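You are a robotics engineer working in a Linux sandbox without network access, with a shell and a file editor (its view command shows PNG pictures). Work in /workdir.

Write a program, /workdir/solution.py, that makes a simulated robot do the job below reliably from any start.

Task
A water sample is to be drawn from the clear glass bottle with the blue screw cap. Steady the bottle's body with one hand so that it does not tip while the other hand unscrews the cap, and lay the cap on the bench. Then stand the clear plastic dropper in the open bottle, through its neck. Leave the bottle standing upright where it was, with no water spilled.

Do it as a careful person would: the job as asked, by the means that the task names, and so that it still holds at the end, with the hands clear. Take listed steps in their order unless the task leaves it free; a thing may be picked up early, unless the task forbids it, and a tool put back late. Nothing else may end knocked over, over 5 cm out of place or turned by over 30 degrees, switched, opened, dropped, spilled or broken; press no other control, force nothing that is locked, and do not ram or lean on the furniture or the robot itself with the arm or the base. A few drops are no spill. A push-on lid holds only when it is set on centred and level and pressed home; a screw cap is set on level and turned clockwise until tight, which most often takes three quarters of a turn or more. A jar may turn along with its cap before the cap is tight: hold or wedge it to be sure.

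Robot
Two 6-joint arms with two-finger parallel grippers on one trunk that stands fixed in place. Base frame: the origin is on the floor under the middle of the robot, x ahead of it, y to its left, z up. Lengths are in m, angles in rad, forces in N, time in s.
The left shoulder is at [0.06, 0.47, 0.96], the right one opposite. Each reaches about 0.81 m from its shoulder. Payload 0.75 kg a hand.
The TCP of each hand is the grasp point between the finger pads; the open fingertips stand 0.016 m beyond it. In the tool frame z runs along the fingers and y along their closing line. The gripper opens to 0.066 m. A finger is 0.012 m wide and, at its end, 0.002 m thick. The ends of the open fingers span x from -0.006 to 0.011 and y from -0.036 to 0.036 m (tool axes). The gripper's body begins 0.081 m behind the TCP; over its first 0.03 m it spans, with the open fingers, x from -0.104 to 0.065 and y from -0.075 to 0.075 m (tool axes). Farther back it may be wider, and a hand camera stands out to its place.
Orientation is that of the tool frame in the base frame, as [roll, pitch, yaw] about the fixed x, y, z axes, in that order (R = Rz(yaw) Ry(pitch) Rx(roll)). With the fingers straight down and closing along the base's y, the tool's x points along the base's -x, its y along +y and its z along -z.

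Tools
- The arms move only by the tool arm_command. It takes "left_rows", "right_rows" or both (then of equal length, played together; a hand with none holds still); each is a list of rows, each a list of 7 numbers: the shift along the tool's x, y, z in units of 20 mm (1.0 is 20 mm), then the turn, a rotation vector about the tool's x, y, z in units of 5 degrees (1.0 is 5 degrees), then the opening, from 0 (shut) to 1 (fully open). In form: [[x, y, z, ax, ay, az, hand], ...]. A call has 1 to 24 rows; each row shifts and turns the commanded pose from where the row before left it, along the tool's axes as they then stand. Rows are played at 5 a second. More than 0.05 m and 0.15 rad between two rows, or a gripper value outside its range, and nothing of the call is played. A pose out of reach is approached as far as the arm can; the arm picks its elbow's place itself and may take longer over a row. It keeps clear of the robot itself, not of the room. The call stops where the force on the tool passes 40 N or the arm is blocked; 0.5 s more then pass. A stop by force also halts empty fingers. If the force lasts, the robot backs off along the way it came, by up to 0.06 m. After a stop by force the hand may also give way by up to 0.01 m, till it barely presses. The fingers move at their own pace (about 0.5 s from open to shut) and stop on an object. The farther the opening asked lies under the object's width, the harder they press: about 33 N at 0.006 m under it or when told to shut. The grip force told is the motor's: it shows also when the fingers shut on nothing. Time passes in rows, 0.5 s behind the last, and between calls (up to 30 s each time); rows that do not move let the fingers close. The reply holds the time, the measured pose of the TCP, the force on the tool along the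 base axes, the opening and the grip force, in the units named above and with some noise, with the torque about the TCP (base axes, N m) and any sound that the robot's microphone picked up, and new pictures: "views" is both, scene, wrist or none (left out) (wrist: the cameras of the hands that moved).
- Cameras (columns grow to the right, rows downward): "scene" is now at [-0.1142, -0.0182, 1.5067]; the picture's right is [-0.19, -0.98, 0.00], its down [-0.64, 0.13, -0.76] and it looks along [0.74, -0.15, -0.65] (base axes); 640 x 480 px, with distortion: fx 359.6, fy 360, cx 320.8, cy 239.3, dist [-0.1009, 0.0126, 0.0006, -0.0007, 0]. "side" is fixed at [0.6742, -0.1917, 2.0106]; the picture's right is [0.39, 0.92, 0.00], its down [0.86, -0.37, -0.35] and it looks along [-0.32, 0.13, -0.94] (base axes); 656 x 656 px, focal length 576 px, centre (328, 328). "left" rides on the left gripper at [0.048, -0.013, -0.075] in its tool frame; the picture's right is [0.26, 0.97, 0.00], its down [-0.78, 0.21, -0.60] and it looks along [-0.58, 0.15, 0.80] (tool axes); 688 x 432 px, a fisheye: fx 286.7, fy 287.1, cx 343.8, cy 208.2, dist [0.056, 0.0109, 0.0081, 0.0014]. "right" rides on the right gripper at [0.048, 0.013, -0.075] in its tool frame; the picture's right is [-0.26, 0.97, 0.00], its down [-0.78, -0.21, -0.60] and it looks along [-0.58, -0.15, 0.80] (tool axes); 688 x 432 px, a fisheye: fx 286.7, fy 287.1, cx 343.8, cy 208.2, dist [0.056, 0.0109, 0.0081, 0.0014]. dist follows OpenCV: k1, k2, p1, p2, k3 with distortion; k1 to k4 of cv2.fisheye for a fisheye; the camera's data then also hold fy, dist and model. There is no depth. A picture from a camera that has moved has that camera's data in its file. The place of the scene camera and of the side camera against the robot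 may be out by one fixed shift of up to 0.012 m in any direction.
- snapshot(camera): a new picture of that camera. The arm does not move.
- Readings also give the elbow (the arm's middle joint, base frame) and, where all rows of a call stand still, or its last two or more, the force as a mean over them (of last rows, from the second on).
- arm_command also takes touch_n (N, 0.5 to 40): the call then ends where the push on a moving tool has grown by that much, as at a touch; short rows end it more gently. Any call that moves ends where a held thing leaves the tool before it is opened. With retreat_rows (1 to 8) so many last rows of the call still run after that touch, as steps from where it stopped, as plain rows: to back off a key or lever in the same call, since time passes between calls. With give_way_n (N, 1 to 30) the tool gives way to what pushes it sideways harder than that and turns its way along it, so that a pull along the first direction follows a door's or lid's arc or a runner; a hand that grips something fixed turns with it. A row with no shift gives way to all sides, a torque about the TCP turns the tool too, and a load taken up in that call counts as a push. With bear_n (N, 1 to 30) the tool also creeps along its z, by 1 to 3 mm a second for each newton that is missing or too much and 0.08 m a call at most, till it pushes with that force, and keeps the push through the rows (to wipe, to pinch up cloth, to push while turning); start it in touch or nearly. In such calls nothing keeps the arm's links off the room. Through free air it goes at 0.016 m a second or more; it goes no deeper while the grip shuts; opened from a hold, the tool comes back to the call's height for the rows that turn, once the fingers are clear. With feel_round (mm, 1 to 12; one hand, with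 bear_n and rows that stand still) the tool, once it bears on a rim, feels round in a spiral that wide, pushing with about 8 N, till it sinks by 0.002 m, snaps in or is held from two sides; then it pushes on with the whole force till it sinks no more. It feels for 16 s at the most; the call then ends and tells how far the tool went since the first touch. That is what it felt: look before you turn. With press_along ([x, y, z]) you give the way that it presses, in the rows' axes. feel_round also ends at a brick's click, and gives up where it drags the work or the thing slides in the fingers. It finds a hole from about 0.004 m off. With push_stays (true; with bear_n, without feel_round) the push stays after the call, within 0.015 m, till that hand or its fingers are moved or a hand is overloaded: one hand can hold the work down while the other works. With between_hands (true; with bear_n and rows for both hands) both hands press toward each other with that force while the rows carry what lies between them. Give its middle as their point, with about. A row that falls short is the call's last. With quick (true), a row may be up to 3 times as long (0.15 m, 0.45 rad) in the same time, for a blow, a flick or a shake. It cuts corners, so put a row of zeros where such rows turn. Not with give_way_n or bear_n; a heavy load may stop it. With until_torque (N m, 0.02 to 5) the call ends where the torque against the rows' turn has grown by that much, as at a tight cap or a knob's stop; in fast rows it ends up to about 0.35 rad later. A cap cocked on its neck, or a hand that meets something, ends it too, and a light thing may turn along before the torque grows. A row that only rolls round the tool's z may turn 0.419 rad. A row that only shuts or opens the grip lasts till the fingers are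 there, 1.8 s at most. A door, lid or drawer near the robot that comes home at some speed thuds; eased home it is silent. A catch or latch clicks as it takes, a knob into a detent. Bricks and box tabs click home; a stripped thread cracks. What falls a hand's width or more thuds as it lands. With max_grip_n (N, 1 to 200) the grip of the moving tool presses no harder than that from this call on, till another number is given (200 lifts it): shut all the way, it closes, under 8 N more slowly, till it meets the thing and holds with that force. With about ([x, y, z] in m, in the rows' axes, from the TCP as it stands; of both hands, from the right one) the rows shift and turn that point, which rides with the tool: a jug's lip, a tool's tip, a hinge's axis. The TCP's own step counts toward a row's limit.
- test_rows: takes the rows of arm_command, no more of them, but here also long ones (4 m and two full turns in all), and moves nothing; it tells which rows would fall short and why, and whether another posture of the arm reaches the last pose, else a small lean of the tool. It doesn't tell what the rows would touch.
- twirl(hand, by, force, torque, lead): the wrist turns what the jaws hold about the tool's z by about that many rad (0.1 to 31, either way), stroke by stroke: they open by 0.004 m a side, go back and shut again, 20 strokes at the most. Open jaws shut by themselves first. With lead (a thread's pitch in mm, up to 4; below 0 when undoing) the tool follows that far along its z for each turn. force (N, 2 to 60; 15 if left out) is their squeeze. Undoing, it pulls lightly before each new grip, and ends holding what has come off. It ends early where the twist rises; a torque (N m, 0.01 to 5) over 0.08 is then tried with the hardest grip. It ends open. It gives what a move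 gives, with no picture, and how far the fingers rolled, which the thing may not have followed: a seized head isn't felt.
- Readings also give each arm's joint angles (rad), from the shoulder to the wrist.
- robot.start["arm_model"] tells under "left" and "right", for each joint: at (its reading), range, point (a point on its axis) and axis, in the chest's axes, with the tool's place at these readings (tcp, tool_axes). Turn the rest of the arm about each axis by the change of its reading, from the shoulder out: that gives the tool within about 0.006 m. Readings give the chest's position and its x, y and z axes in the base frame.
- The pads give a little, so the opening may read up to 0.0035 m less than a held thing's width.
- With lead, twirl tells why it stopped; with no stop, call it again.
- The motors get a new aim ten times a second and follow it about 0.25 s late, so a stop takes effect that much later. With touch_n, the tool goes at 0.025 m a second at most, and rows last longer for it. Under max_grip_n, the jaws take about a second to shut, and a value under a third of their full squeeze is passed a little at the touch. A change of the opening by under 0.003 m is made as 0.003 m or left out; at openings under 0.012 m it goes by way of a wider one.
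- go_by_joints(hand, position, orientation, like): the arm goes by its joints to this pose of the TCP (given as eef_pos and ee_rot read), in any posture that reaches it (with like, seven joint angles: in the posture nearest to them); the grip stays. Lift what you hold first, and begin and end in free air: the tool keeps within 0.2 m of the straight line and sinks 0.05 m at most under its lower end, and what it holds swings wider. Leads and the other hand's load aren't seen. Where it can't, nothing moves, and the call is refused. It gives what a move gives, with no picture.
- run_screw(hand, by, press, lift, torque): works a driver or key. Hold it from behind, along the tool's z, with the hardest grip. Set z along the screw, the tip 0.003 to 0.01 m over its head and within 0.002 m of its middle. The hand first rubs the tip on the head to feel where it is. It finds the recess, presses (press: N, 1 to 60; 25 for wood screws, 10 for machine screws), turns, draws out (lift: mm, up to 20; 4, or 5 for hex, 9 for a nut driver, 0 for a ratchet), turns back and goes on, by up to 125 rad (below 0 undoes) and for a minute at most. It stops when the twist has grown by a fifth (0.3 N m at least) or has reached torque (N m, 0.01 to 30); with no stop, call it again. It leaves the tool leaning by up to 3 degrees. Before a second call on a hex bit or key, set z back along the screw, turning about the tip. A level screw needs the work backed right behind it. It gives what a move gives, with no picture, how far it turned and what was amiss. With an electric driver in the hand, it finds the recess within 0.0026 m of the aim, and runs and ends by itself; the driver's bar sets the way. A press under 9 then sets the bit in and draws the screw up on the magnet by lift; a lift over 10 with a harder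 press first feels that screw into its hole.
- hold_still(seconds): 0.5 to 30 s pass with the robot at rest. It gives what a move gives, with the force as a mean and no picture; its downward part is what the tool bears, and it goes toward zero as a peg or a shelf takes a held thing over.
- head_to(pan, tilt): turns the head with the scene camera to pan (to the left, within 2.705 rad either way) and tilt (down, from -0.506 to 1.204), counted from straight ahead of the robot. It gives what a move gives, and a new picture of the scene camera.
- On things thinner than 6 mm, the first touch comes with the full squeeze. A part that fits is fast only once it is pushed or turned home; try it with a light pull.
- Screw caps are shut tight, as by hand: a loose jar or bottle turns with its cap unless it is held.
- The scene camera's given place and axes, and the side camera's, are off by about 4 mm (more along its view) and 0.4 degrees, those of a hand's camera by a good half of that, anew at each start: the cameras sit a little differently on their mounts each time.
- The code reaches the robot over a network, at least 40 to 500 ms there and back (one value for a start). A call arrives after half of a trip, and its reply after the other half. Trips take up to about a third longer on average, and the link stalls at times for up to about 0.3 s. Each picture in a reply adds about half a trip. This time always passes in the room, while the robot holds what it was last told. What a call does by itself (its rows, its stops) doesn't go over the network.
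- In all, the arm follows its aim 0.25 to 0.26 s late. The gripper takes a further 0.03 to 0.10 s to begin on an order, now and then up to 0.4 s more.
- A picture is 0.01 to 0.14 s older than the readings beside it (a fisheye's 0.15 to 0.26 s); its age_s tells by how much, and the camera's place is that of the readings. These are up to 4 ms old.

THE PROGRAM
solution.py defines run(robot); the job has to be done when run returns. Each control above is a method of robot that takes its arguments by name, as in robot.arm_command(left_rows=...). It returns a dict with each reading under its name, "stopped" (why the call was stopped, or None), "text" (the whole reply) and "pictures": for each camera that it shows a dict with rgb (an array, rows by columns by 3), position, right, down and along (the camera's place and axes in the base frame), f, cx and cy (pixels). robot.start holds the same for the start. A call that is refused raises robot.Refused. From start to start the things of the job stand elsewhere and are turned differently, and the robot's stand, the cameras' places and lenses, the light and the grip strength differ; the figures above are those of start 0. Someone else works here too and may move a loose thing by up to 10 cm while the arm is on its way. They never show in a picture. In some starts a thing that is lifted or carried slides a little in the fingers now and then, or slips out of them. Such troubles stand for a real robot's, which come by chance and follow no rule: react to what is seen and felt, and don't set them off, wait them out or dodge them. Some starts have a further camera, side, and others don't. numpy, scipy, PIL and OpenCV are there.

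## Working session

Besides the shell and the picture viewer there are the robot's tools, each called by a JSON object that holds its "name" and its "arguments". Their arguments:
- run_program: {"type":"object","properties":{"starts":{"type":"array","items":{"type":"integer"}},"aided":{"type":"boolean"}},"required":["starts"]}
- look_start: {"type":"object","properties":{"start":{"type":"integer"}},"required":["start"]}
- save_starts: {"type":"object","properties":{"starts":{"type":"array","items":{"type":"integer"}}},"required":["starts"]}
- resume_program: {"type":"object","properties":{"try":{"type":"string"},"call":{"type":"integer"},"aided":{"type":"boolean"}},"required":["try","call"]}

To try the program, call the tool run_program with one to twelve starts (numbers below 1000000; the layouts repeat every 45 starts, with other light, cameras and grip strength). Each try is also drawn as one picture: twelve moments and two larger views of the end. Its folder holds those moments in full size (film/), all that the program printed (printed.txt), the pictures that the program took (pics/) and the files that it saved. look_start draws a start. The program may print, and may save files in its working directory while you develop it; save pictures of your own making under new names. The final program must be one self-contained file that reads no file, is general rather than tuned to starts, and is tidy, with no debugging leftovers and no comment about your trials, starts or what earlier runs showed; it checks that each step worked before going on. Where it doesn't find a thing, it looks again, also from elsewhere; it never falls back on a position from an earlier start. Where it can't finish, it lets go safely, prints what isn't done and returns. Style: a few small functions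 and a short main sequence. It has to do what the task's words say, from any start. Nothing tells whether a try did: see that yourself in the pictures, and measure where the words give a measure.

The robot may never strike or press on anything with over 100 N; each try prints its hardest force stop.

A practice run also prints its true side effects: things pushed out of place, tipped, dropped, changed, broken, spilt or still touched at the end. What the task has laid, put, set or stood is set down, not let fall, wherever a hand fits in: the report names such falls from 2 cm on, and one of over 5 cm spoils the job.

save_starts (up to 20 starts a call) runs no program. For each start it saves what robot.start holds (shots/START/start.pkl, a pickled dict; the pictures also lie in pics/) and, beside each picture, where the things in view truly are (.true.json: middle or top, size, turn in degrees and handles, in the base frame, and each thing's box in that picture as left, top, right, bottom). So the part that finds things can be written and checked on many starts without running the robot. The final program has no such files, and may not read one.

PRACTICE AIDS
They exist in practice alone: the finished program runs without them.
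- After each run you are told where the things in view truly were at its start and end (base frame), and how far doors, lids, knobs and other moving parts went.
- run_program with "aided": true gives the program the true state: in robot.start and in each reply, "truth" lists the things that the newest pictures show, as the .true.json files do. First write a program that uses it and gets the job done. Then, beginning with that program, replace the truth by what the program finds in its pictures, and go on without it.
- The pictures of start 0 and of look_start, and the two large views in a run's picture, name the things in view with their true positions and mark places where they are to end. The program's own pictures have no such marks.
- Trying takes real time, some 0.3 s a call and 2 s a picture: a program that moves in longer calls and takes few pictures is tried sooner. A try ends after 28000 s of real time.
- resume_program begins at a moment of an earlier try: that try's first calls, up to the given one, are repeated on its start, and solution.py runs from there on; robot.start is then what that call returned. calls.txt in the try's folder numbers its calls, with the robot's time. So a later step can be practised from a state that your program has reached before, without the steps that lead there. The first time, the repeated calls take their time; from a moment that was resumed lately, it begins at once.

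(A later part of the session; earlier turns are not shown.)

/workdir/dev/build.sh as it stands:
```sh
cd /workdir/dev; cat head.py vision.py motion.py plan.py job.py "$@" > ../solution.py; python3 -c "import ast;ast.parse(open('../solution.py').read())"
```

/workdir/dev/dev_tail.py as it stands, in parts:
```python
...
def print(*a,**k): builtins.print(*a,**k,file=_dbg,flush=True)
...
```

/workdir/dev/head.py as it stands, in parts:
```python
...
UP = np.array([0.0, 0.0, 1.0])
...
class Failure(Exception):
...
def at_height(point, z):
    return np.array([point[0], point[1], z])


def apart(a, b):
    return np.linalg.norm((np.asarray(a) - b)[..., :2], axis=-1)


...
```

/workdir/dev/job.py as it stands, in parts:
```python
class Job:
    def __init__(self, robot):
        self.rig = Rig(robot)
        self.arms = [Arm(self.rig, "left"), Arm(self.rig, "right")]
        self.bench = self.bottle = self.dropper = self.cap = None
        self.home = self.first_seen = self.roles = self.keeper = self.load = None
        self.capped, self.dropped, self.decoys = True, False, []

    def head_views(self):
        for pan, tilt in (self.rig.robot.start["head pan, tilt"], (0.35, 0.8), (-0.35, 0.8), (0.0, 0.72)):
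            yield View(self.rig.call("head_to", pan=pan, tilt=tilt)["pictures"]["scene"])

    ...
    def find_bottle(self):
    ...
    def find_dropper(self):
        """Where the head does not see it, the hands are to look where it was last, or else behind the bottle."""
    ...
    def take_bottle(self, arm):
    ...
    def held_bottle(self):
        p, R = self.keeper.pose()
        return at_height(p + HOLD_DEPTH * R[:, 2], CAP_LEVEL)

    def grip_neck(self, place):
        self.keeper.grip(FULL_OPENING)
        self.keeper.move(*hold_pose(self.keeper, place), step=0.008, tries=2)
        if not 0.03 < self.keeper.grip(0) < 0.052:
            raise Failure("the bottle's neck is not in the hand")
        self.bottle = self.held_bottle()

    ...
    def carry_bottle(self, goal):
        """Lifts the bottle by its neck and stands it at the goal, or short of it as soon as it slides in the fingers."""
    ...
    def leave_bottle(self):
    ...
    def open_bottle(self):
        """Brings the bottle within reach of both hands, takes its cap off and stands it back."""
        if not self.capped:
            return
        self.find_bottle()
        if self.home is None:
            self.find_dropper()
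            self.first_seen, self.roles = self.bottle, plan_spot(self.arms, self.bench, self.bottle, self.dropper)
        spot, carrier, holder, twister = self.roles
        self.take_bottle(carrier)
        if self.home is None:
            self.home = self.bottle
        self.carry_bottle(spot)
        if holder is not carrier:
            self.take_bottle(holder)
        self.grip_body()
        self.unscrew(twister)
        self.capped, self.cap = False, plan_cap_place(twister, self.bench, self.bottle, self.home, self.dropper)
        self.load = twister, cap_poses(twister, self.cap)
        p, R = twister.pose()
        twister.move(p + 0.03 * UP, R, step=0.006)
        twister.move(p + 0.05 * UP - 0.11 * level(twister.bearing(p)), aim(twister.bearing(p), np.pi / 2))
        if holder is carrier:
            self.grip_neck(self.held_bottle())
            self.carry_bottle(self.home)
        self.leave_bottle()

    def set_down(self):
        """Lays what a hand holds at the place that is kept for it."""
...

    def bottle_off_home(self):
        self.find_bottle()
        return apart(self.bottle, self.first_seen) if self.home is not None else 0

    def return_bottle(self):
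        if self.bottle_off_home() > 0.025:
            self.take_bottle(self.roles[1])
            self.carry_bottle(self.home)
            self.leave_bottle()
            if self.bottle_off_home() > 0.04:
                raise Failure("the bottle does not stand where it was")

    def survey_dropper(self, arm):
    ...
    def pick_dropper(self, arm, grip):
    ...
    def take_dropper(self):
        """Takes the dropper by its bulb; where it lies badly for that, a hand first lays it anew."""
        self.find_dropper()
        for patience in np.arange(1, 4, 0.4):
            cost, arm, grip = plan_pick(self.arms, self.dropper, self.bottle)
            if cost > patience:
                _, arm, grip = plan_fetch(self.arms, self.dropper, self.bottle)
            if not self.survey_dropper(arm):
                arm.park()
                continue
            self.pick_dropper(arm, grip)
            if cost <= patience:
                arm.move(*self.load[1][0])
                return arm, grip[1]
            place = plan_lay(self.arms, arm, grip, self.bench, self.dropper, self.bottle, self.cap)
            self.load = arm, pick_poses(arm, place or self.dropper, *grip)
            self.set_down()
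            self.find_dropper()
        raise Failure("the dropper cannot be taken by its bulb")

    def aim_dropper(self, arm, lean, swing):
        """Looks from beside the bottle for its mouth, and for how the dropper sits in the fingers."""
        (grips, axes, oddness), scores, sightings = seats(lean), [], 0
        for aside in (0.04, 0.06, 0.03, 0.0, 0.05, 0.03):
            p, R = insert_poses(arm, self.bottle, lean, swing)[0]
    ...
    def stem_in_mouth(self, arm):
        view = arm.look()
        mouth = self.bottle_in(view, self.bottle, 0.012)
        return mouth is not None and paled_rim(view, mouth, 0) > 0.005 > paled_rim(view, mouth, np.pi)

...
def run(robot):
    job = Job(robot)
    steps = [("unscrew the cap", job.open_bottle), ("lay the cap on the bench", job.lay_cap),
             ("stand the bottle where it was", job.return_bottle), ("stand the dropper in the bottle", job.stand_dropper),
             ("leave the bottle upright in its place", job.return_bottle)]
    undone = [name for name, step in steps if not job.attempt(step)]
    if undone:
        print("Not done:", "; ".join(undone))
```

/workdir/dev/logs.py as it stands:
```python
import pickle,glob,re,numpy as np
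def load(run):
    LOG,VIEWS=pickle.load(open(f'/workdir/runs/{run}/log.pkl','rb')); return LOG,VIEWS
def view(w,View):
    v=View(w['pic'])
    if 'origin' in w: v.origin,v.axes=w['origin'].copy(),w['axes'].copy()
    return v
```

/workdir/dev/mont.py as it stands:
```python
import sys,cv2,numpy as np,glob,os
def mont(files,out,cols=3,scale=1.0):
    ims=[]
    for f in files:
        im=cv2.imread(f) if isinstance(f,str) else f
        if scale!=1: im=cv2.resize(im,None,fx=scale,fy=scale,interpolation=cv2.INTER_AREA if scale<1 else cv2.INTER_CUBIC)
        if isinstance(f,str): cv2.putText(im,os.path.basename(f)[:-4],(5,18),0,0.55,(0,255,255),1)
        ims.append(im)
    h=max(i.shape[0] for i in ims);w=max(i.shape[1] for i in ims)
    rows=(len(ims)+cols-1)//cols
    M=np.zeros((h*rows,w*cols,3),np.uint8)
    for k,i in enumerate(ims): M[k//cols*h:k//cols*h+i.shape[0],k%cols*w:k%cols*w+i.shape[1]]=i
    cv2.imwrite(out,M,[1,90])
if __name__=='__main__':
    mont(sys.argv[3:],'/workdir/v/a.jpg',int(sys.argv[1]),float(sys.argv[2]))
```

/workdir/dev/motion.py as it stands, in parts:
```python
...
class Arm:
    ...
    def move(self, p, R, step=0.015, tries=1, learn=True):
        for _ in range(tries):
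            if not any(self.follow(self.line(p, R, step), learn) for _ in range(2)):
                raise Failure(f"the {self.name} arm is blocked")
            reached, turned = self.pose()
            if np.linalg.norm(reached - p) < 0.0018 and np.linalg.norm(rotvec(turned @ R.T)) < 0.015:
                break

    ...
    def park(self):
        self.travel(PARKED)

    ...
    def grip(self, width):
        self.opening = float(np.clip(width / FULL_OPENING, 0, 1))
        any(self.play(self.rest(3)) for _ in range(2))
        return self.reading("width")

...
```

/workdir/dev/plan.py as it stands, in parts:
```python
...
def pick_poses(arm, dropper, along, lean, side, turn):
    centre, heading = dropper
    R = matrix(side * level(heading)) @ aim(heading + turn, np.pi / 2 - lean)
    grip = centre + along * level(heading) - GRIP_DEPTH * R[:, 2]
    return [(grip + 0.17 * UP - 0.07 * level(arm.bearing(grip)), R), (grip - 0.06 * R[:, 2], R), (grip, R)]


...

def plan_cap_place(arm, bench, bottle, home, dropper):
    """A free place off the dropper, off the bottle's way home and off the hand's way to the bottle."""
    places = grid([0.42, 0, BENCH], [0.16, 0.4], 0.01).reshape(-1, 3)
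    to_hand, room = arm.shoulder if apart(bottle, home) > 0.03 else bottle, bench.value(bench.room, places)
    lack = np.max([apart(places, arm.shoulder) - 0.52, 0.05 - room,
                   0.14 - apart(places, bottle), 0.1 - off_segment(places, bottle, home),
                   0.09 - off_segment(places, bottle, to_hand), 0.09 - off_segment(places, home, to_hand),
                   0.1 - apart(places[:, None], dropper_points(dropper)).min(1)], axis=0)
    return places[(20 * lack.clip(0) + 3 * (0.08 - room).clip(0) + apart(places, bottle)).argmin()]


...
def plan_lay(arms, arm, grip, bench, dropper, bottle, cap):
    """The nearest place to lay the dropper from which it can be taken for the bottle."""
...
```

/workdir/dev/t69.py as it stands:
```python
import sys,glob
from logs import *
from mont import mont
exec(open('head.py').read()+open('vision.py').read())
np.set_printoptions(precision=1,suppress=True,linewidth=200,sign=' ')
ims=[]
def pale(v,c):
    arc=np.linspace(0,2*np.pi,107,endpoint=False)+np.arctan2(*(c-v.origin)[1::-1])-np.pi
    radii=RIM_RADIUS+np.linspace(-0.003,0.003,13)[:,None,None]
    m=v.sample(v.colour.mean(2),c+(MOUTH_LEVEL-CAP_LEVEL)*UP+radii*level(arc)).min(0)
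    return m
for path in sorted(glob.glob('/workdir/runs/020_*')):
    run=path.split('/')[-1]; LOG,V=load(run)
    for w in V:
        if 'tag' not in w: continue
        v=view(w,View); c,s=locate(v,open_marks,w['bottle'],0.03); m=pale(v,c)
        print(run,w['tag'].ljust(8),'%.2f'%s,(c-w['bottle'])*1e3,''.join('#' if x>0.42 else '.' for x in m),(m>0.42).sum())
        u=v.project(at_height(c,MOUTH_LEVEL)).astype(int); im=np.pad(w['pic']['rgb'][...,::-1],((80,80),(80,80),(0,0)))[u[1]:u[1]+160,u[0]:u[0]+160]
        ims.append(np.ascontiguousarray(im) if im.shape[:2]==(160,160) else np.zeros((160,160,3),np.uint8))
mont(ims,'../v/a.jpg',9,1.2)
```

View /workdir/v/a.jpg

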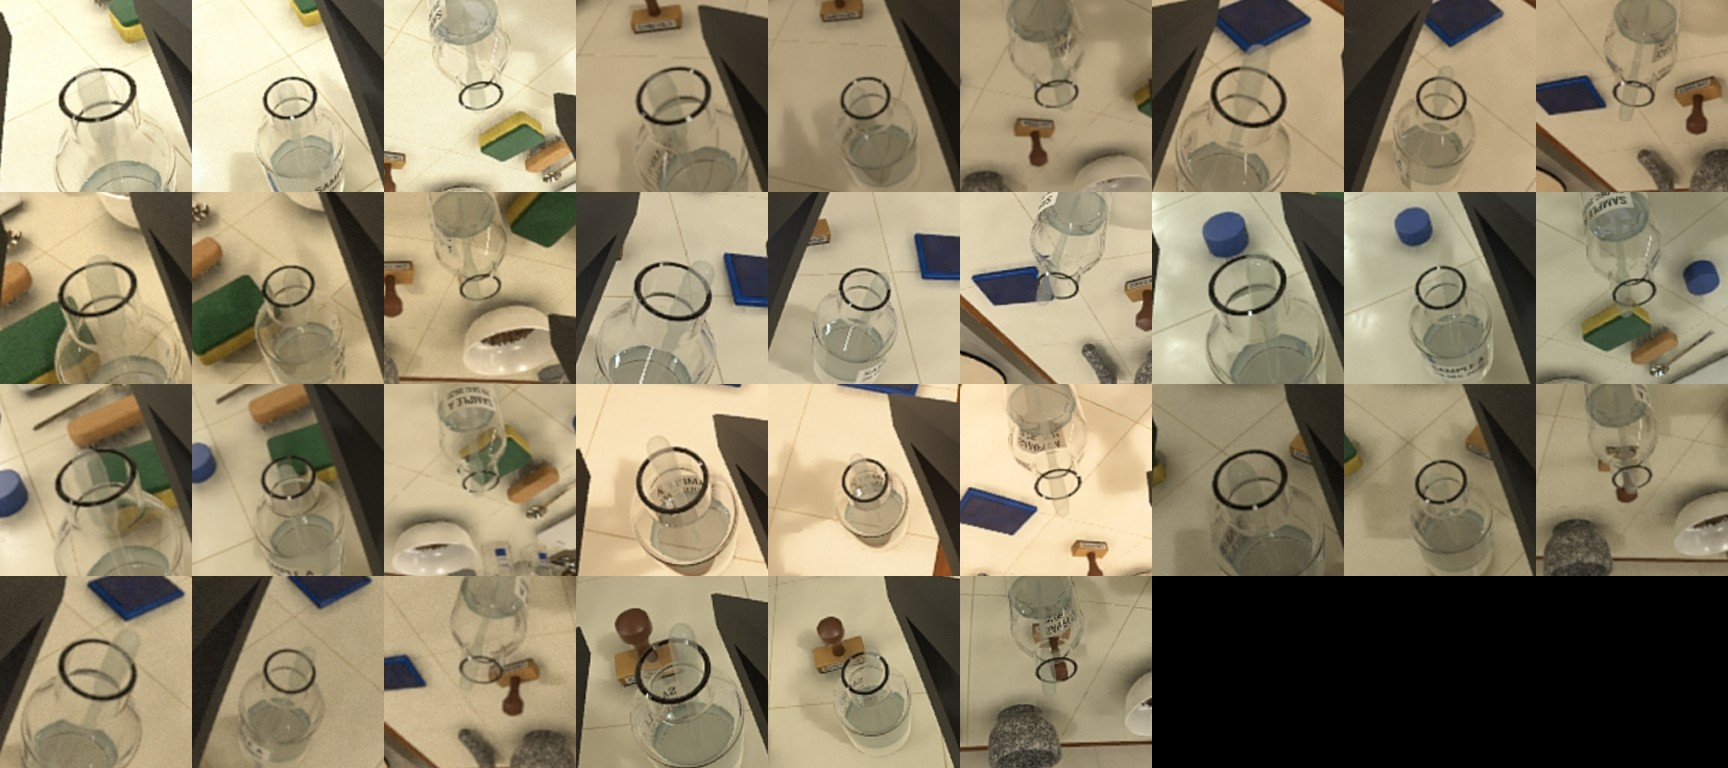

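```bash
cd /workdir/dev; python3 - <<'E'
def sub(f,a,b):
    s=open(f).read(); assert s.count(a)==1,(f,a,s.count(a)); open(f,'w').write(s.replace(a,b))
sub('plan.py','''def plan_cap_place(''','''def plan_station(arms, home, spot):
    """Where the open bottle waits for the dropper: at home, unless no hand can lower the dropper in there."""
    if min(apart(home, arm.shoulder) for arm in arms) < 0.675:
        return home
    return home + 0.09 * (spot - home) / apart(spot, home)


def plan_cap_place(''')
sub('job.py','self.home = self.first_seen = self.roles','self.home = self.station = self.first_seen = self.roles')
sub('job.py','''            self.home = self.bottle
''','''            self.home, self.station = self.bottle, plan_station(self.arms, self.bottle, spot)
''')
sub('job.py','''            self.grip_neck(self.held_bottle())
            self.carry_bottle(self.home)
''','''            self.grip_neck(self.held_bottle())
            self.carry_bottle(self.station)
''')
sub('job.py','''    def bottle_off_home(self):
        self.find_bottle()
        return apart(self.bottle, self.first_seen) if self.home is not None else 0

    def return_bottle(self):
        if self.bottle_off_home() > 0.025:
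            self.take_bottle(self.roles[1])
            self.carry_bottle(self.home)
            self.leave_bottle()
            if self.bottle_off_home() > 0.04:
                raise Failure("the bottle does not stand where it was")
''','''    def bottle_off(self, place):
        self.find_bottle()
        return apart(self.bottle - self.first_seen, place - self.home)

    def stand_bottle(self, place):
        if place is not None and self.bottle_off(place) > 0.025:
            self.take_bottle(self.roles[1])
            self.carry_bottle(place)
            self.leave_bottle()
            if self.bottle_off(place) > 0.04:
                raise Failure("the bottle does not stand in its place")
''')
sub('job.py','''            self.pick_dropper(arm, grip)
            if cost <= patience:
                arm.move(*self.load[1][0])
                return arm, grip[1]
            place = plan_lay(self.arms, arm, grip, self.bench, self.dropper, self.bottle, self.cap)
            self.load = arm, pick_poses(arm, place or self.dropper, *grip)
            self.set_down()
            self.find_dropper()
        raise''','''            if cost <= patience:
                self.pick_dropper(arm, grip)
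                arm.move(*self.load[1][0])
                return arm, grip[1]
            place = plan_lay(self.arms, arm, grip, self.bench, self.dropper, self.bottle, self.cap)
            if place:
                self.pick_dropper(arm, grip)
                self.load = arm, pick_poses(arm, place, *grip)
                self.set_down()
                self.find_dropper()
            else:
                arm.park()
        raise''')
sub('job.py','''        self.load = None
        arm.grip(0.04)
        arm.move(p + 0.04 * UP - 0.03 * R[:, 2], R, step=0.008)
        arm.move(p + 0.12 * UP - 0.06 * R[:, 2], R)
        arm.park()
''','''        self.release_dropper(arm, p, R)

    def release_dropper(self, arm, p, R):
        self.load = None
        arm.grip(0.04)
        for back in (0.035, 0.1):
            arm.move(p + 0.045 * UP - back * at_height(R[:, 2], 0), R, step=0.008)
            if self.stem_in_mouth(arm):
                arm.move(p + 0.12 * UP - 0.06 * R[:, 2], R)
                return arm.park()
        raise Failure("the dropper is not seen in the bottle")
''')
sub('job.py','''             ("stand the bottle where it was", job.return_bottle), ("stand the dropper in the bottle", job.stand_dropper),
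             ("leave the bottle upright in its place", job.return_bottle)]''','''             ("stand the bottle back", lambda: job.stand_bottle(job.station)),
             ("stand the dropper in the bottle", job.stand_dropper),
             ("leave the bottle where it was", lambda: job.stand_bottle(job.home))]''')
E
cat > post.py <<'E'

_sim2=Job.stem_in_mouth
def sim(self,arm):
    r=_sim2(self,arm)
    if self.load is None:
        VIEWS[-1].update(tag='post',bottle=self.bottle.copy()); PH.append(r); print('POST',r)
        if len(PH)==1: return False
        return any(PH)
    return r
PH=[]
Job.stem_in_mouth=sim
E
sed -n '/def plan_lay/,$p' plan.py; sh build.sh dev_tail.py post.py
```

```text
def plan_lay(arms, arm, grip, bench, dropper, bottle, cap):
    """The nearest place to lay the dropper from which it can be taken for the bottle."""
    centre, heading = dropper
    moves = product(grid(centre, 0.24, 0.03).reshape(-1, 3), np.arange(-2, 2.1, 0.4))
    options = [(np.inf, None)]
    for place, turn in sorted(moves, key=lambda move: apart(move[0], centre) + 0.08 * abs(move[1])):
        way = [(centre + s * (place - centre), heading + s * turn) for s in np.linspace(0, 1, 6)]
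        points = np.array([dropper_points(step) for step in way])
        if bench.value(bench.room, points[-1]).min() < 0.025 or apart(points[-1], cap).min() < 0.065 \
                or apart(points[1:], bottle).min() < 0.06:
            continue
        poses = [pick_poses(arm, step, *grip)[2] for step in way]
        cost = strain(arm, poses) - strain(arm, poses[:1]) + pick_strain(arm, way[-1], bottle, grip) - 2 * abs(grip[2])
        if cost < 0.8 and min(clearance(*pose, bottle) for pose in poses[1:]) > 0.015:
            options.append((max(cost, plan_pick(arms, way[-1], bottle)[0]), way[-1]))
            if options[-1][0] < 0.4:
                break
    return cheapest(options)[1]
```

{"name": "run_program", "arguments": {"starts": [63,108,74,75,76,77,78,79,80,81,82,83], "aided": true}}

```text
start 63: the program ran to its end; ended at 493 s after 307 calls; force stops 0; side effects: none; picture: runs/021_start63/film.png
truly, at the start (base frame, m): lab bottle middle [0.635, 0.044, 0.978], turned -59.0 degrees; dropper middle [0.315, 0.034, 0.917], turned 101.0 degrees; nail brush middle [0.63, 0.43, 0.927], turned 0.0 degrees; bench scale tare button middle [0.584, 0.645, 0.929], slid to -0.0 (shut 0.0, open 0.002); sponge middle [0.62, 0.33, 0.926]; sampling spoon middle [0.636, 0.524, 0.914], turned 5.0 degrees
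truly, at the end (base frame, m): lab bottle middle [0.63, 0.043, 0.978], turned -52.0 degrees; dropper middle [0.628, 0.042, 0.993], turned 65.0 degrees; cap middle [0.483, 0.276, 0.923], turned -39.0 degrees; nail brush middle [0.63, 0.43, 0.927], turned 0.0 degrees; bench scale tare button middle [0.584, 0.645, 0.929], slid to -0.0 (shut 0.0, open 0.002); sponge middle [0.62, 0.33, 0.926]; sampling spoon middle [0.636, 0.524, 0.914], turned 5.0 degrees
truly, parts that move: bench scale tare button slides from 0 (shut) to 2 (open) mm: -0 at the start, -0 to -0 on the way, -0 at the end

start 108: the program ran to its end; ended at 506 s after 328 calls; force stops 0; side effects: none; picture: runs/021_start108/film.png
truly, at the start (base frame, m): lab bottle middle [0.635, 0.044, 0.978], turned -59.0 degrees; dropper middle [0.315, 0.034, 0.917], turned 101.0 degrees; nail brush middle [0.63, 0.43, 0.927], turned 0.0 degrees; bench scale tare button middle [0.584, 0.645, 0.929], slid to -0.0 (shut 0.0, open 0.002); sponge middle [0.62, 0.33, 0.926]; sampling spoon middle [0.636, 0.524, 0.914], turned 5.0 degrees
truly, at the end (base frame, m): lab bottle middle [0.637, 0.04, 0.978], turned -55.0 degrees; dropper middle [0.637, 0.043, 0.992], turned -86.0 degrees; cap middle [0.484, 0.275, 0.923], turned -39.0 degrees; nail brush middle [0.63, 0.43, 0.927], turned 0.0 degrees; bench scale tare button middle [0.584, 0.645, 0.929], slid to -0.0 (shut 0.0, open 0.002); sponge middle [0.62, 0.33, 0.926]; sampling spoon middle [0.636, 0.524, 0.914], turned 5.0 degrees
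truly, parts that move: bench scale tare button slides from 0 (shut) to 2 (open) mm: -0 at the start, -0 to -0 on the way, -0 at the end

start 74: the program ran to its end; ended at 272 s after 162 calls; force stops 0; side effects: none; picture: runs/021_start74/film.png
truly, at the start (base frame, m): lab bottle middle [0.433, -0.206, 0.978], turned 67.0 degrees; dropper middle [0.465, -0.047, 0.917], turned -20.0 degrees; cap middle [0.433, -0.206, 1.039], turned 67.0 degrees; bench scale tare button middle [0.534, 0.495, 0.929], slid to -0.0 (shut 0.0, open 0.002); sampling spoon middle [0.586, 0.374, 0.914], turned 5.0 degrees; bench scale middle [0.62, 0.55, 0.919], turned -90.0 degrees; nail brush middle [0.58, 0.28, 0.927], turned 0.0 degrees; soil core middle [0.562, 0.742, 0.939], turned -91.0 degrees
truly, at the end (base frame, m): lab bottle middle [0.433, -0.206, 0.978], turned 69.0 degrees; dropper middle [0.434, -0.205, 0.993], turned -139.0 degrees; bench scale tare button middle [0.534, 0.495, 0.929], slid to -0.0 (shut 0.0, open 0.002); sampling spoon middle [0.586, 0.374, 0.914], turned 5.0 degrees; bench scale middle [0.62, 0.55, 0.919], turned -90.0 degrees; nail brush middle [0.58, 0.28, 0.927], turned 0.0 degrees; cap middle [0.329, -0.108, 0.923], turned -137.0 degrees; soil core middle [0.562, 0.742, 0.939], turned -91.0 degrees
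truly, parts that move: bench scale tare button slides from 0 (shut) to 2 (open) mm: -0 at the start, -0 to -0 on the way, -0 at the end

start 75: the program ran to its end; ended at 447 s after 285 calls; force stops 0; side effects: none; picture: runs/021_start75/film.png
truly, at the start (base frame, m): lab bottle middle [0.504, -0.019, 0.978], turned -173.0 degrees; dropper middle [0.352, 0.007, 0.917], turned -171.0 degrees; bench scale tare button middle [0.534, 0.395, 0.929], slid to -0.0 (shut 0.0, open 0.002); soil core middle [0.562, 0.642, 0.939], turned -91.0 degrees; bench scale middle [0.62, 0.45, 0.919], turned -90.0 degrees; soil core middle [0.562, 0.72, 0.939], turned -98.0 degrees; soil core middle [0.638, 0.642, 0.939], turned -70.0 degrees; sampling spoon middle [0.586, 0.274, 0.914], turned 5.0 degrees
truly, at the end (base frame, m): lab bottle middle [0.505, -0.021, 0.978], turned 178.0 degrees; dropper middle [0.501, -0.025, 0.992], turned 93.0 degrees; soil core middle [0.562, 0.642, 0.939], turned -91.0 degrees; cap middle [0.463, -0.213, 0.923], turned -61.0 degrees; bench scale middle [0.62, 0.45, 0.919], turned -90.0 degrees; soil core middle [0.562, 0.72, 0.939], turned -98.0 degrees; sampling spoon middle [0.586, 0.274, 0.914], turned 5.0 degrees; soil core middle [0.638, 0.642, 0.939], turned -70.0 degrees
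truly, parts that move: bench scale tare button slides from 0 (shut) to 2 (open) mm: -0 at the start, -0 to -0 on the way, -0 at the end

start 76: the program ran to its end; ended at 299 s after 197 calls; force stops 0; side effects: none; picture: runs/021_start76/film.png
truly, at the start (base frame, m): lab bottle middle [0.586, -0.1, 0.978], turned 11.0 degrees; dropper middle [0.359, 0.072, 0.917], turned 96.0 degrees; bench scale tare button middle [0.584, 0.545, 0.929], slid to -0.0 (shut 0.0, open 0.002); nail brush middle [0.63, 0.33, 0.927], turned 0.0 degrees; sampling spoon middle [0.636, 0.424, 0.914], turned 5.0 degrees
truly, at the end (base frame, m): lab bottle middle [0.586, -0.097, 0.978], turned 16.0 degrees; dropper middle [0.589, -0.095, 0.993], turned -134.0 degrees; cap middle [0.496, 0.261, 0.923], turned 49.0 degrees; bench scale tare button middle [0.584, 0.545, 0.929], slid to -0.0 (shut 0.0, open 0.002); nail brush middle [0.63, 0.33, 0.927], turned 0.0 degrees; sampling spoon middle [0.636, 0.424, 0.914], turned 5.0 degrees
truly, parts that move: bench scale tare button slides from 0 (shut) to 2 (open) mm: -0 at the start, -0 to -0 on the way, -0 at the end

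start 77: the program ran to its end; ended at 479 s after 293 calls; force stops 0; side effects: none; picture: runs/021_start77/film.png
truly, at the start (base frame, m): lab bottle middle [0.582, -0.066, 0.978], turned -94.0 degrees; dropper middle [0.409, -0.034, 0.917], turned -113.0 degrees; bench scale tare button middle [0.584, 0.445, 0.929], slid to -0.0 (shut 0.0, open 0.002); bench scale middle [0.67, 0.5, 0.919], turned -90.0 degrees; soil core middle [0.612, 0.692, 0.939], turned -91.0 degrees
truly, at the end (base frame, m): lab bottle middle [0.589, -0.06, 0.978], turned -97.0 degrees; dropper middle [0.584, -0.062, 0.992], turned 52.0 degrees; bench scale tare button middle [0.584, 0.445, 0.929], slid to -0.0 (shut 0.0, open 0.002); cap middle [0.524, -0.24, 0.923], turned 42.0 degrees
truly, parts that move: bench scale tare button slides from 0 (shut) to 2 (open) mm: -0 at the start, -0 to -0 on the way, -0 at the end

start 78: the program ran to its end; ended at 350 s after 208 calls; force stops 0; side effects: none; picture: runs/021_start78/film.png
truly, at the start (base frame, m): lab bottle middle [0.45, 0.081, 0.978], turned -81.0 degrees; dropper middle [0.292, -0.006, 0.917], turned 68.0 degrees; bench scale tare button middle [0.534, 0.445, 0.929], slid to -0.0 (shut 0.0, open 0.002); bench scale middle [0.62, 0.5, 0.919], turned -90.0 degrees; soil core middle [0.562, 0.692, 0.939], turned -91.0 degrees; sampling spoon middle [0.586, 0.324, 0.914], turned 5.0 degrees; cap middle [0.45, 0.081, 1.039], turned -81.0 degrees; nail brush middle [0.58, 0.23, 0.927], turned 0.0 degrees
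truly, at the end (base frame, m): lab bottle middle [0.457, 0.088, 0.978], turned -81.0 degrees; dropper middle [0.452, 0.086, 0.992], turned 51.0 degrees; bench scale tare button middle [0.534, 0.445, 0.929], slid to -0.0 (shut 0.0, open 0.002); cap middle [0.479, 0.226, 0.923], turned -45.0 degrees; bench scale middle [0.62, 0.5, 0.919], turned -90.0 degrees; soil core middle [0.562, 0.692, 0.939], turned -91.0 degrees; sampling spoon middle [0.586, 0.324, 0.914], turned 5.0 degrees; nail brush middle [0.58, 0.23, 0.927], turned 0.0 degrees
truly, parts that move: bench scale tare button slides from 0 (shut) to 2 (open) mm: -0 at the start, -0 to -0 on the way, -0 at the end

start 79: the program ran to its end; ended at 355 s after 209 calls; force stops 0; side effects: none; picture: runs/021_start79/film.png
truly, at the start (base frame, m): lab bottle middle [0.575, -0.163, 0.978], turned -9.0 degrees; dropper middle [0.357, -0.111, 0.917], turned -110.0 degrees; bench scale tare button middle [0.534, 0.395, 0.929], slid to -0.0 (shut 0.0, open 0.002); soil core middle [0.562, 0.642, 0.939], turned -91.0 degrees; bench scale middle [0.62, 0.45, 0.919], turned -90.0 degrees; cap middle [0.575, -0.163, 1.039], turned -9.0 degrees; soil core middle [0.638, 0.642, 0.939], turned -70.0 degrees; sampling spoon middle [0.586, 0.274, 0.914], turned 5.0 degrees
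truly, at the end (base frame, m): lab bottle middle [0.576, -0.161, 0.978], turned -10.0 degrees; dropper middle [0.568, -0.164, 0.992], turned 114.0 degrees; bench scale tare button middle [0.534, 0.395, 0.929], slid to -0.0 (shut 0.0, open 0.002); cap middle [0.424, 0.222, 0.923], turned 47.0 degrees; bench scale middle [0.62, 0.45, 0.919], turned -90.0 degrees; sampling spoon middle [0.586, 0.274, 0.914], turned 5.0 degrees; soil core middle [0.638, 0.642, 0.939], turned -70.0 degrees
truly, parts that move: bench scale tare button slides from 0 (shut) to 2 (open) mm: -0 at the start, -0 to -0 on the way, -0 at the end

start 80: the program ran to its end; ended at 314 s after 198 calls; force stops 0; side effects: none; picture: runs/021_start80/film.png
truly, at the start (base frame, m): lab bottle middle [0.497, -0.065, 0.978], turned 105.0 degrees; dropper middle [0.359, -0.119, 0.917], turned 34.0 degrees; bench scale tare button middle [0.534, 0.495, 0.929], slid to -0.0 (shut 0.0, open 0.002); sampling spoon middle [0.586, 0.374, 0.914], turned 5.0 degrees; bench scale middle [0.62, 0.55, 0.919], turned -90.0 degrees; nail brush middle [0.58, 0.28, 0.927], turned 0.0 degrees; soil core middle [0.562, 0.742, 0.939], turned -91.0 degrees
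truly, at the end (base frame, m): lab bottle middle [0.497, -0.064, 0.978], turned 111.0 degrees; dropper middle [0.495, -0.066, 0.993], turned -123.0 degrees; bench scale tare button middle [0.534, 0.495, 0.929], slid to -0.0 (shut 0.0, open 0.002); cap middle [0.454, 0.172, 0.923], turned 157.0 degrees; sampling spoon middle [0.586, 0.374, 0.914], turned 5.0 degrees; nail brush middle [0.58, 0.28, 0.927], turned 0.0 degrees; bench scale middle [0.62, 0.55, 0.919], turned -90.0 degrees; soil core middle [0.562, 0.742, 0.939], turned -91.0 degrees
truly, parts that move: bench scale tare button slides from 0 (shut) to 2 (open) mm: -0 at the start, -0 to -0 on the way, -0 at the end

start 81: the program ran to its end; ended at 409 s after 226 calls; force stops 0; side effects: none; picture: runs/021_start81/film.png
truly, at the start (base frame, m): lab bottle middle [0.647, 0.224, 0.978], turned -115.0 degrees; dropper middle [0.412, 0.057, 0.917], turned 44.0 degrees; sponge middle [0.62, 0.43, 0.926]; nail brush middle [0.63, 0.53, 0.927], turned 0.0 degrees; cap middle [0.647, 0.224, 1.039], turned -115.0 degrees
truly, at the end (base frame, m): lab bottle middle [0.65, 0.223, 0.978], turned -115.0 degrees; dropper middle [0.646, 0.226, 0.992], turned -82.0 degrees; cap middle [0.515, 0.375, 0.923], turned -87.0 degrees; sponge middle [0.62, 0.43, 0.926]; nail brush middle [0.63, 0.53, 0.927], turned 0.0 degrees

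start 82: the program ran to its end; ended at 384 s after 223 calls; force stops 0; side effects: none; picture: runs/021_start82/film.png
truly, at the start (base frame, m): lab bottle middle [0.484, -0.036, 0.978], turned -56.0 degrees; dropper middle [0.361, -0.137, 0.917], turned -86.0 degrees; bench scale tare button middle [0.534, 0.395, 0.929], slid to -0.0 (shut 0.0, open 0.002); soil core middle [0.562, 0.642, 0.939], turned -91.0 degrees; bench scale middle [0.62, 0.45, 0.919], turned -90.0 degrees; soil core middle [0.562, 0.72, 0.939], turned -98.0 degrees; soil core middle [0.638, 0.642, 0.939], turned -70.0 degrees; sampling spoon middle [0.586, 0.274, 0.914], turned 5.0 degrees
truly, at the end (base frame, m): lab bottle middle [0.487, -0.04, 0.978], turned -57.0 degrees; dropper middle [0.487, -0.046, 0.992], turned 112.0 degrees; bench scale tare button middle [0.534, 0.395, 0.929], slid to -0.0 (shut 0.0, open 0.002); soil core middle [0.562, 0.642, 0.939], turned -91.0 degrees; bench scale middle [0.62, 0.45, 0.919], turned -90.0 degrees; cap middle [0.457, 0.178, 0.923], turned -13.0 degrees; soil core middle [0.562, 0.72, 0.939], turned -98.0 degrees; soil core middle [0.638, 0.642, 0.939], turned -70.0 degrees
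truly, parts that move: bench scale tare button slides from 0 (shut) to 2 (open) mm: -0 at the start, -0 to -0 on the way, -0 at the end

start 83: the program ran to its end; ended at 416 s after 259 calls; force stops 0; side effects: none; picture: runs/021_start83/film.png
truly, at the start (base frame, m): lab bottle middle [0.636, 0.154, 0.978], turned -97.0 degrees; dropper middle [0.482, 0.01, 0.917], turned -139.0 degrees; bench scale tare button middle [0.534, 0.595, 0.929], slid to -0.0 (shut 0.0, open 0.002); nail brush middle [0.58, 0.38, 0.927], turned 0.0 degrees; sampling spoon middle [0.586, 0.474, 0.914], turned 5.0 degrees; sponge middle [0.57, 0.28, 0.926]; bench scale middle [0.62, 0.65, 0.919], turned -90.0 degrees
truly, at the end (base frame, m): lab bottle middle [0.64, 0.155, 0.978], turned -99.0 degrees; dropper middle [0.636, 0.161, 0.992], turned 22.0 degrees; bench scale tare button middle [0.534, 0.595, 0.929], slid to -0.0 (shut 0.0, open 0.002); nail brush middle [0.58, 0.38, 0.927], turned 0.0 degrees; sampling spoon middle [0.586, 0.474, 0.914], turned 5.0 degrees; sponge middle [0.57, 0.28, 0.926]; bench scale middle [0.62, 0.65, 0.919], turned -90.0 degrees
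truly, parts that move: bench scale tare button slides from 0 (shut) to 2 (open) mm: -0 at the start, -0 to -0 on the way, -0 at the end
```

```bash
cd /workdir/runs; for d in 021_* 020_start5* 020_start6[4-9] 020_start7*; do echo "== $d"; grep -h "Trouble\|Not done\|STOP\|REACH\|Traceback\|SOUND\|POST" $d/dbg.txt | cut -c1-150 | tr '\n' '|'; echo; grep -h "TIP" $d/dbg.txt | cut -c1-50 | head -4 | tr '\n' ' '; echo; done; cat 021_*/printed.txt | sort | uniq -c
```

```text
== 021_start108
POST False|POST True|Trouble: the bottle slid in the fingers.|
      TIP [-1. -2. 17.] BULB [ -1.  -4. 146.] drop       TIP [  2.   0. -55.] BULB [ 2.  0. 75.] drop       TIP [  2.   0. -55.] BULB [ 2.  0. 75.] drop       TIP [  -0.   -3. -131.] BULB [-3.  7. -2.] d 
== 021_start63
Trouble: the dropper is not where it was seen.|POST True|POST False|
      TIP [-0.  3. 22.] BULB [ -3.  -0. 151.] drop       TIP [  3.   6. -53.] BULB [-0.  3. 76.] drop       TIP [  3.   6. -53.] BULB [-0.  3. 76.] drop       TIP [   0.    5. -130.] BULB [-9. -2. -1.] d 
== 021_start74
POST True|POST True|
      TIP [-2. -7. 22.] BULB [  3.   1. 151.] drop       TIP [ -4.  -7. -53.] BULB [ 1.  1. 76.] drop       TIP [ -4.  -7. -53.] BULB [ 1.  1. 76.] drop       TIP [  -6.   -5. -130.] BULB [ 6.  5. -1.] d 
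== 021_start75
Trouble: the bottle slid in the fingers.|Trouble: the bottle slid in the fingers.|Trouble: the bottle slid in the fingers.|Trouble: the dropper is not where it was seen.|POST True|POST False|
      TIP [-4. -1. 19.] BULB [ -2.  -3. 148.] drop       TIP [ -5.   1. -55.] BULB [-3. -3. 74.] drop       TIP [ -5.   1. -55.] BULB [-3. -3. 74.] drop       TIP [  -4.   -3. -131.] BULB [-4. -5. -2.] d 
== 021_start76
POST True|POST True|
      TIP [-1. -1. 23.] BULB [  1.   3. 152.] drop       TIP [ -2.  -4. -54.] BULB [ 3.  1. 75.] drop       TIP [ -2.  -4. -54.] BULB [ 3.  1. 75.] drop       TIP [  -3.   -4. -130.] BULB [ 7.  6. -1.] d 
== 021_start77
[117] STOP arm_command stopped in row 7 (right hand): the held thing left the tool; the commanded pose is now the|Trouble: what the right hand held has slipped out.|[141] STOP arm_command stopped in row 1 (right hand): the held thing left the tool; the commanded pose is now the|Trouble: what the right hand held has slipped out.|POST True|POST False|
      TIP [-4.  3. 16.] BULB [ -2.   2. 145.] drop       TIP [ -2.   1. -55.] BULB [-2.  1. 75.] drop       TIP [ -2.   1. -55.] BULB [-2.  1. 75.] drop       TIP [  -3.    1. -131.] BULB [-7. -4. -2.] d 
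== 021_start78
Trouble: the dropper is not in the hand.|POST True|POST False|
      TIP [-5.  3. 19.] BULB [ -0.   2. 148.] drop       TIP [ -5.   0. -55.] BULB [-0. -0. 74.] drop       TIP [ -5.   0. -55.] BULB [-0. -0. 74.] drop       TIP [  -3.    0. -131.] BULB [-6. -3. -2.] d 
== 021_start79
POST True|POST False|
      TIP [-7. -3. 24.] BULB [ -2.  -3. 153.] drop       TIP [ -9.  -2. -50.] BULB [-4. -2. 79.] drop       TIP [ -9.  -2. -50.] BULB [-4. -2. 79.] drop       TIP [  -8.   -3. -132.] BULB [-8. -3. -2.] d 
== 021_start80
POST False|POST True|
      TIP [-1. -2. 20.] BULB [ -1.  -0. 149.] drop       TIP [ -4.  -5. -56.] BULB [-3. -0. 73.] drop       TIP [ -4.  -5. -56.] BULB [-3. -0. 73.] drop       TIP [  -3.   -4. -130.] BULB [-1. -0. -1.] d 
== 021_start81
POST False|POST True|
      TIP [-1.  0. 21.] BULB [ -1.  -2. 150.] drop       TIP [ -1.   1. -51.] BULB [-1.  1. 79.] drop       TIP [ -1.   1. -51.] BULB [-1.  1. 79.] drop       TIP [  -3.   -2. -131.] BULB [-5.  7. -2.] d 
== 021_start82
Trouble: the bottle slid in the fingers.|POST False|POST True|
      TIP [ 0.  1. 15.] BULB [  2.  -1. 144.] drop       TIP [  3.  -2. -59.] BULB [ 3. -2. 71.] drop       TIP [  3.  -2. -59.] BULB [ 3. -2. 71.] drop       TIP [  -1.   -3. -131.] BULB [ 1. -8. -2.] d 
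== 021_start83
POST True|POST False|
      TIP [-1. 11. 23.] BULB [ -1.   6. 152.] drop       TIP [  0.   8. -48.] BULB [-0.  6. 81.] drop       TIP [  0.   8. -48.] BULB [-0.  6. 81.] drop       TIP [  -4.    6. -132.] BULB [-4.  6. -2.] d 
== 020_start55
Trouble: the dropper is not in the hand.|Trouble: the dropper is not in the hand.|Trouble: the dropper is not in the hand.|Trouble: the dropper is not where it was seen.|
      TIP [-4. -4. 21.] BULB [ -4.  -2. 150.] drop       TIP [  4.  -4. -51.] BULB [ 4. -4. 79.] drop       TIP [  4.  -4. -51.] BULB [ 4. -4. 79.] drop 
== 020_start64
Trouble: the dropper is not where it was seen.|
      TIP [ 1. -2. 19.] BULB [ -6.  -2. 148.] drop       TIP [  1.   4. -54.] BULB [-6.  2. 75.] drop       TIP [  1.   4. -55.] BULB [-6.  2. 74.] drop 
== 020_start65
Trouble: the bottle slid in the fingers.|Trouble: the bottle slid in the fingers.|
      TIP [-4.  3. 25.] BULB [ -1.  -4. 154.] drop       TIP [ -1.   7. -49.] BULB [ 2.  1. 80.] drop       TIP [ -1.   7. -49.] BULB [ 2.  1. 80.] drop 
== 020_start66
Trouble: the dropper is not in the hand.|
      TIP [-2. -6. 22.] BULB [ -1.  -4. 151.] drop       TIP [ -5.  -5. -52.] BULB [-2. -2. 77.] drop       TIP [ -5.  -5. -52.] BULB [-2. -2. 77.] drop 
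== 020_start67
Trouble: the dropper is not in the hand.|
      TIP [-7.  1. 25.] BULB [ -3.  -1. 154.] drop       TIP [-10.  -0. -49.] BULB [-5. -2. 80.] drop       TIP [-10.  -0. -50.] BULB [-5. -2. 79.] drop 
== 020_start68

      TIP [-4. -4. 19.] BULB [ -2.  -0. 148.] drop       TIP [ -4.   0. -55.] BULB [-1.  3. 74.] drop       TIP [ -4.   0. -55.] BULB [-1.  3. 74.] drop 
== 020_start69

      TIP [-5. -1. 20.] BULB [ -3.  -1. 149.] drop       TIP [  2.   0. -51.] BULB [ 3. -2. 78.] drop       TIP [  2.   0. -51.] BULB [ 4. -2. 78.] drop 
== 020_start70

      TIP [-6. -1. 22.] BULB [  3.   1. 151.] drop       TIP [ -7.  -1. -52.] BULB [ 2.  1. 77.] drop       TIP [ -7.  -1. -52.] BULB [ 2.  1. 77.] drop 
== 020_start71

      TIP [-3. -3. 22.] BULB [ -1.  -1. 151.] drop       TIP [ -2.   1. -49.] BULB [-2.  1. 81.] drop       TIP [ -2.   1. -49.] BULB [-2.  1. 81.] drop 
== 020_start72
Trouble: the bottle slid in the fingers.|Trouble: the bottle slid in the fingers.|[130] STOP arm_command stopped in row 7 (left hand): the held thing left the tool; the commanded pose is now the |Trouble: what the left hand held has slipped out.|
      TIP [-4.  5. 20.] BULB [ -1.  -1. 149.] drop       TIP [ -0.   5. -52.] BULB [ 2.  1. 77.] drop       TIP [ -0.   5. -52.] BULB [ 2.  1. 77.] drop 
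== 020_start73
Trouble: the dropper is not where it was seen.|
      TIP [-0. -5. 20.] BULB [  0.  -0. 149.] drop       TIP [ -2.  -2. -54.] BULB [-2. -0. 75.] drop       TIP [ -2.  -2. -54.] BULB [-2. -0. 75.] drop 
```

```bash
cd /workdir/dev; sed -i 's/020_\*/021_*/; s/(m>0.42).sum())/(m>0.42).sum(),"%.2f %.2f"%(np.median(m),np.percentile(m,95)))/; s/,9,1.2)/,8,1.3)/' t69.py; python3 t69.py; grep -h -B5 "POST" ../runs/021_start{108,63,75}/dbg.txt | grep -v TIP | cut -c1-150
```

```text
021_start108 post     0.84 [ 1.   0.5  2.5] #.......................................................................................................... 1 0.20 0.29
021_start108 post     0.64 [ 2.  -2.   1.5] ..................................................##########............................................... 10 0.26 0.62
021_start63 post     0.78 [ 0.  1.  2.] ...............................###################....#....####...................................#........ 25 0.27 0.66
021_start63 post     0.54 [ 3.  -1.5  0. ] ##............................########################################........................####......... 46 0.39 0.74
021_start74 post     0.79 [ 0.5 -2.   2. ] ..........................................##############................................................... 14 0.18 0.59
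021_start74 post     0.83 [ 0.5 -0.5  2. ] ......................................##...##############.................................................. 16 0.17 0.58
021_start75 post     0.58 [ 0.5  1.   2. ] ........................................################................................##................. 18 0.27 0.69
021_start75 post     0.49 [ 2.5  2.   1. ] #######.....##...................##########################################......................########## 61 0.45 0.79
021_start76 post     0.78 [ 0.  -0.5 -1. ] #..........................................###############...............................................## 18 0.20 0.58
021_start76 post     0.63 [ 3.  3. -3.] .............................#####.....#...##################.#####.##..................................... 31 0.32 0.75
021_start77 post     0.52 [-1. -3.  5.] ..............................................############.................................###............. 15 0.22 0.64
021_start77 post     0.46 [-0.5 -4.   2.5] ######......................................###################.......................................##### 30 0.32 0.85
021_start78 post     0.46 [-0.5  2.   1.5] ...................................................#########............................................... 9 0.24 0.61
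021_start78 post     0.49 [-1.5  1.5  3.5] ###..................................###########################.........................####............## 36 0.34 0.81
021_start79 post     0.56 [ 0.   0.5  4. ] .............................................#############.....................................###......... 16 0.27 0.67
021_start79 post     0.48 [-0.5  0.   3. ] ######........#....................##.###..##########################.................................##### 43 0.38 0.88
021_start80 post     0.78 [ 0.  -0.5  3.5] .................................................##############.............................###.........### 20 0.20 0.61
021_start80 post     0.60 [ 0.5  1.   3. ] ................................................################........................................... 16 0.26 0.69
021_start81 post     0.74 [ 4.5  4.  -1.5] ........................................................................................................... 0 0.20 0.26
021_start81 post     0.54 [-1.   3.  -0.5] ..................................................##################.............................#......... 19 0.26 0.86
021_start82 post     0.67 [ 0. -1.  1.] ...........................................#...####..........................................##..........#. 8 0.21 0.42
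021_start82 post     0.48 [ 1. -2.  2.] .........................................####################.............................................. 20 0.29 0.66
021_start83 post     0.61 [-1.5 -2.   1.5] ..........................................###############...#..#........................................... 17 0.27 0.69
021_start83 post     0.45 [-2.5 -5.5  0. ] ########.#####....................####################################.######...................########### 66 0.46 0.94
[252] l mv [0.526 0.097 1.111] err [0.8 0.  2.7] [-0.1  0.  -0.1] w 0.0403 F [ 16 -11   0] b [  4 -17   1  -7   0   9] t 389.7
   locate 0.84 [0.55  0.059 1.042]
   PALE 0 0.001
   GUARD False
POST False
--
   locate 0.64 [0.551 0.056 1.041]
   PALE 0 0.01
   PALE 3.141592653589793 0.0
   GUARD True
POST True
--
   locate 0.78 [0.549 0.068 1.041]
   PALE 0 0.021
   PALE 3.141592653589793 0.001
   GUARD True
POST True
--
   locate 0.54 [0.552 0.066 1.039]
   PALE 0 0.037
   PALE 3.141592653589793 0.005
   GUARD False
POST False
--
   locate 0.58 [ 0.505 -0.02   1.041]
   PALE 0 0.016
   PALE 3.141592653589793 0.002
   GUARD True
POST True
--
   locate 0.49 [ 0.507 -0.019  1.04 ]
   PALE 0 0.041
   PALE 3.141592653589793 0.018000000000000002
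   GUARD False
POST False
```

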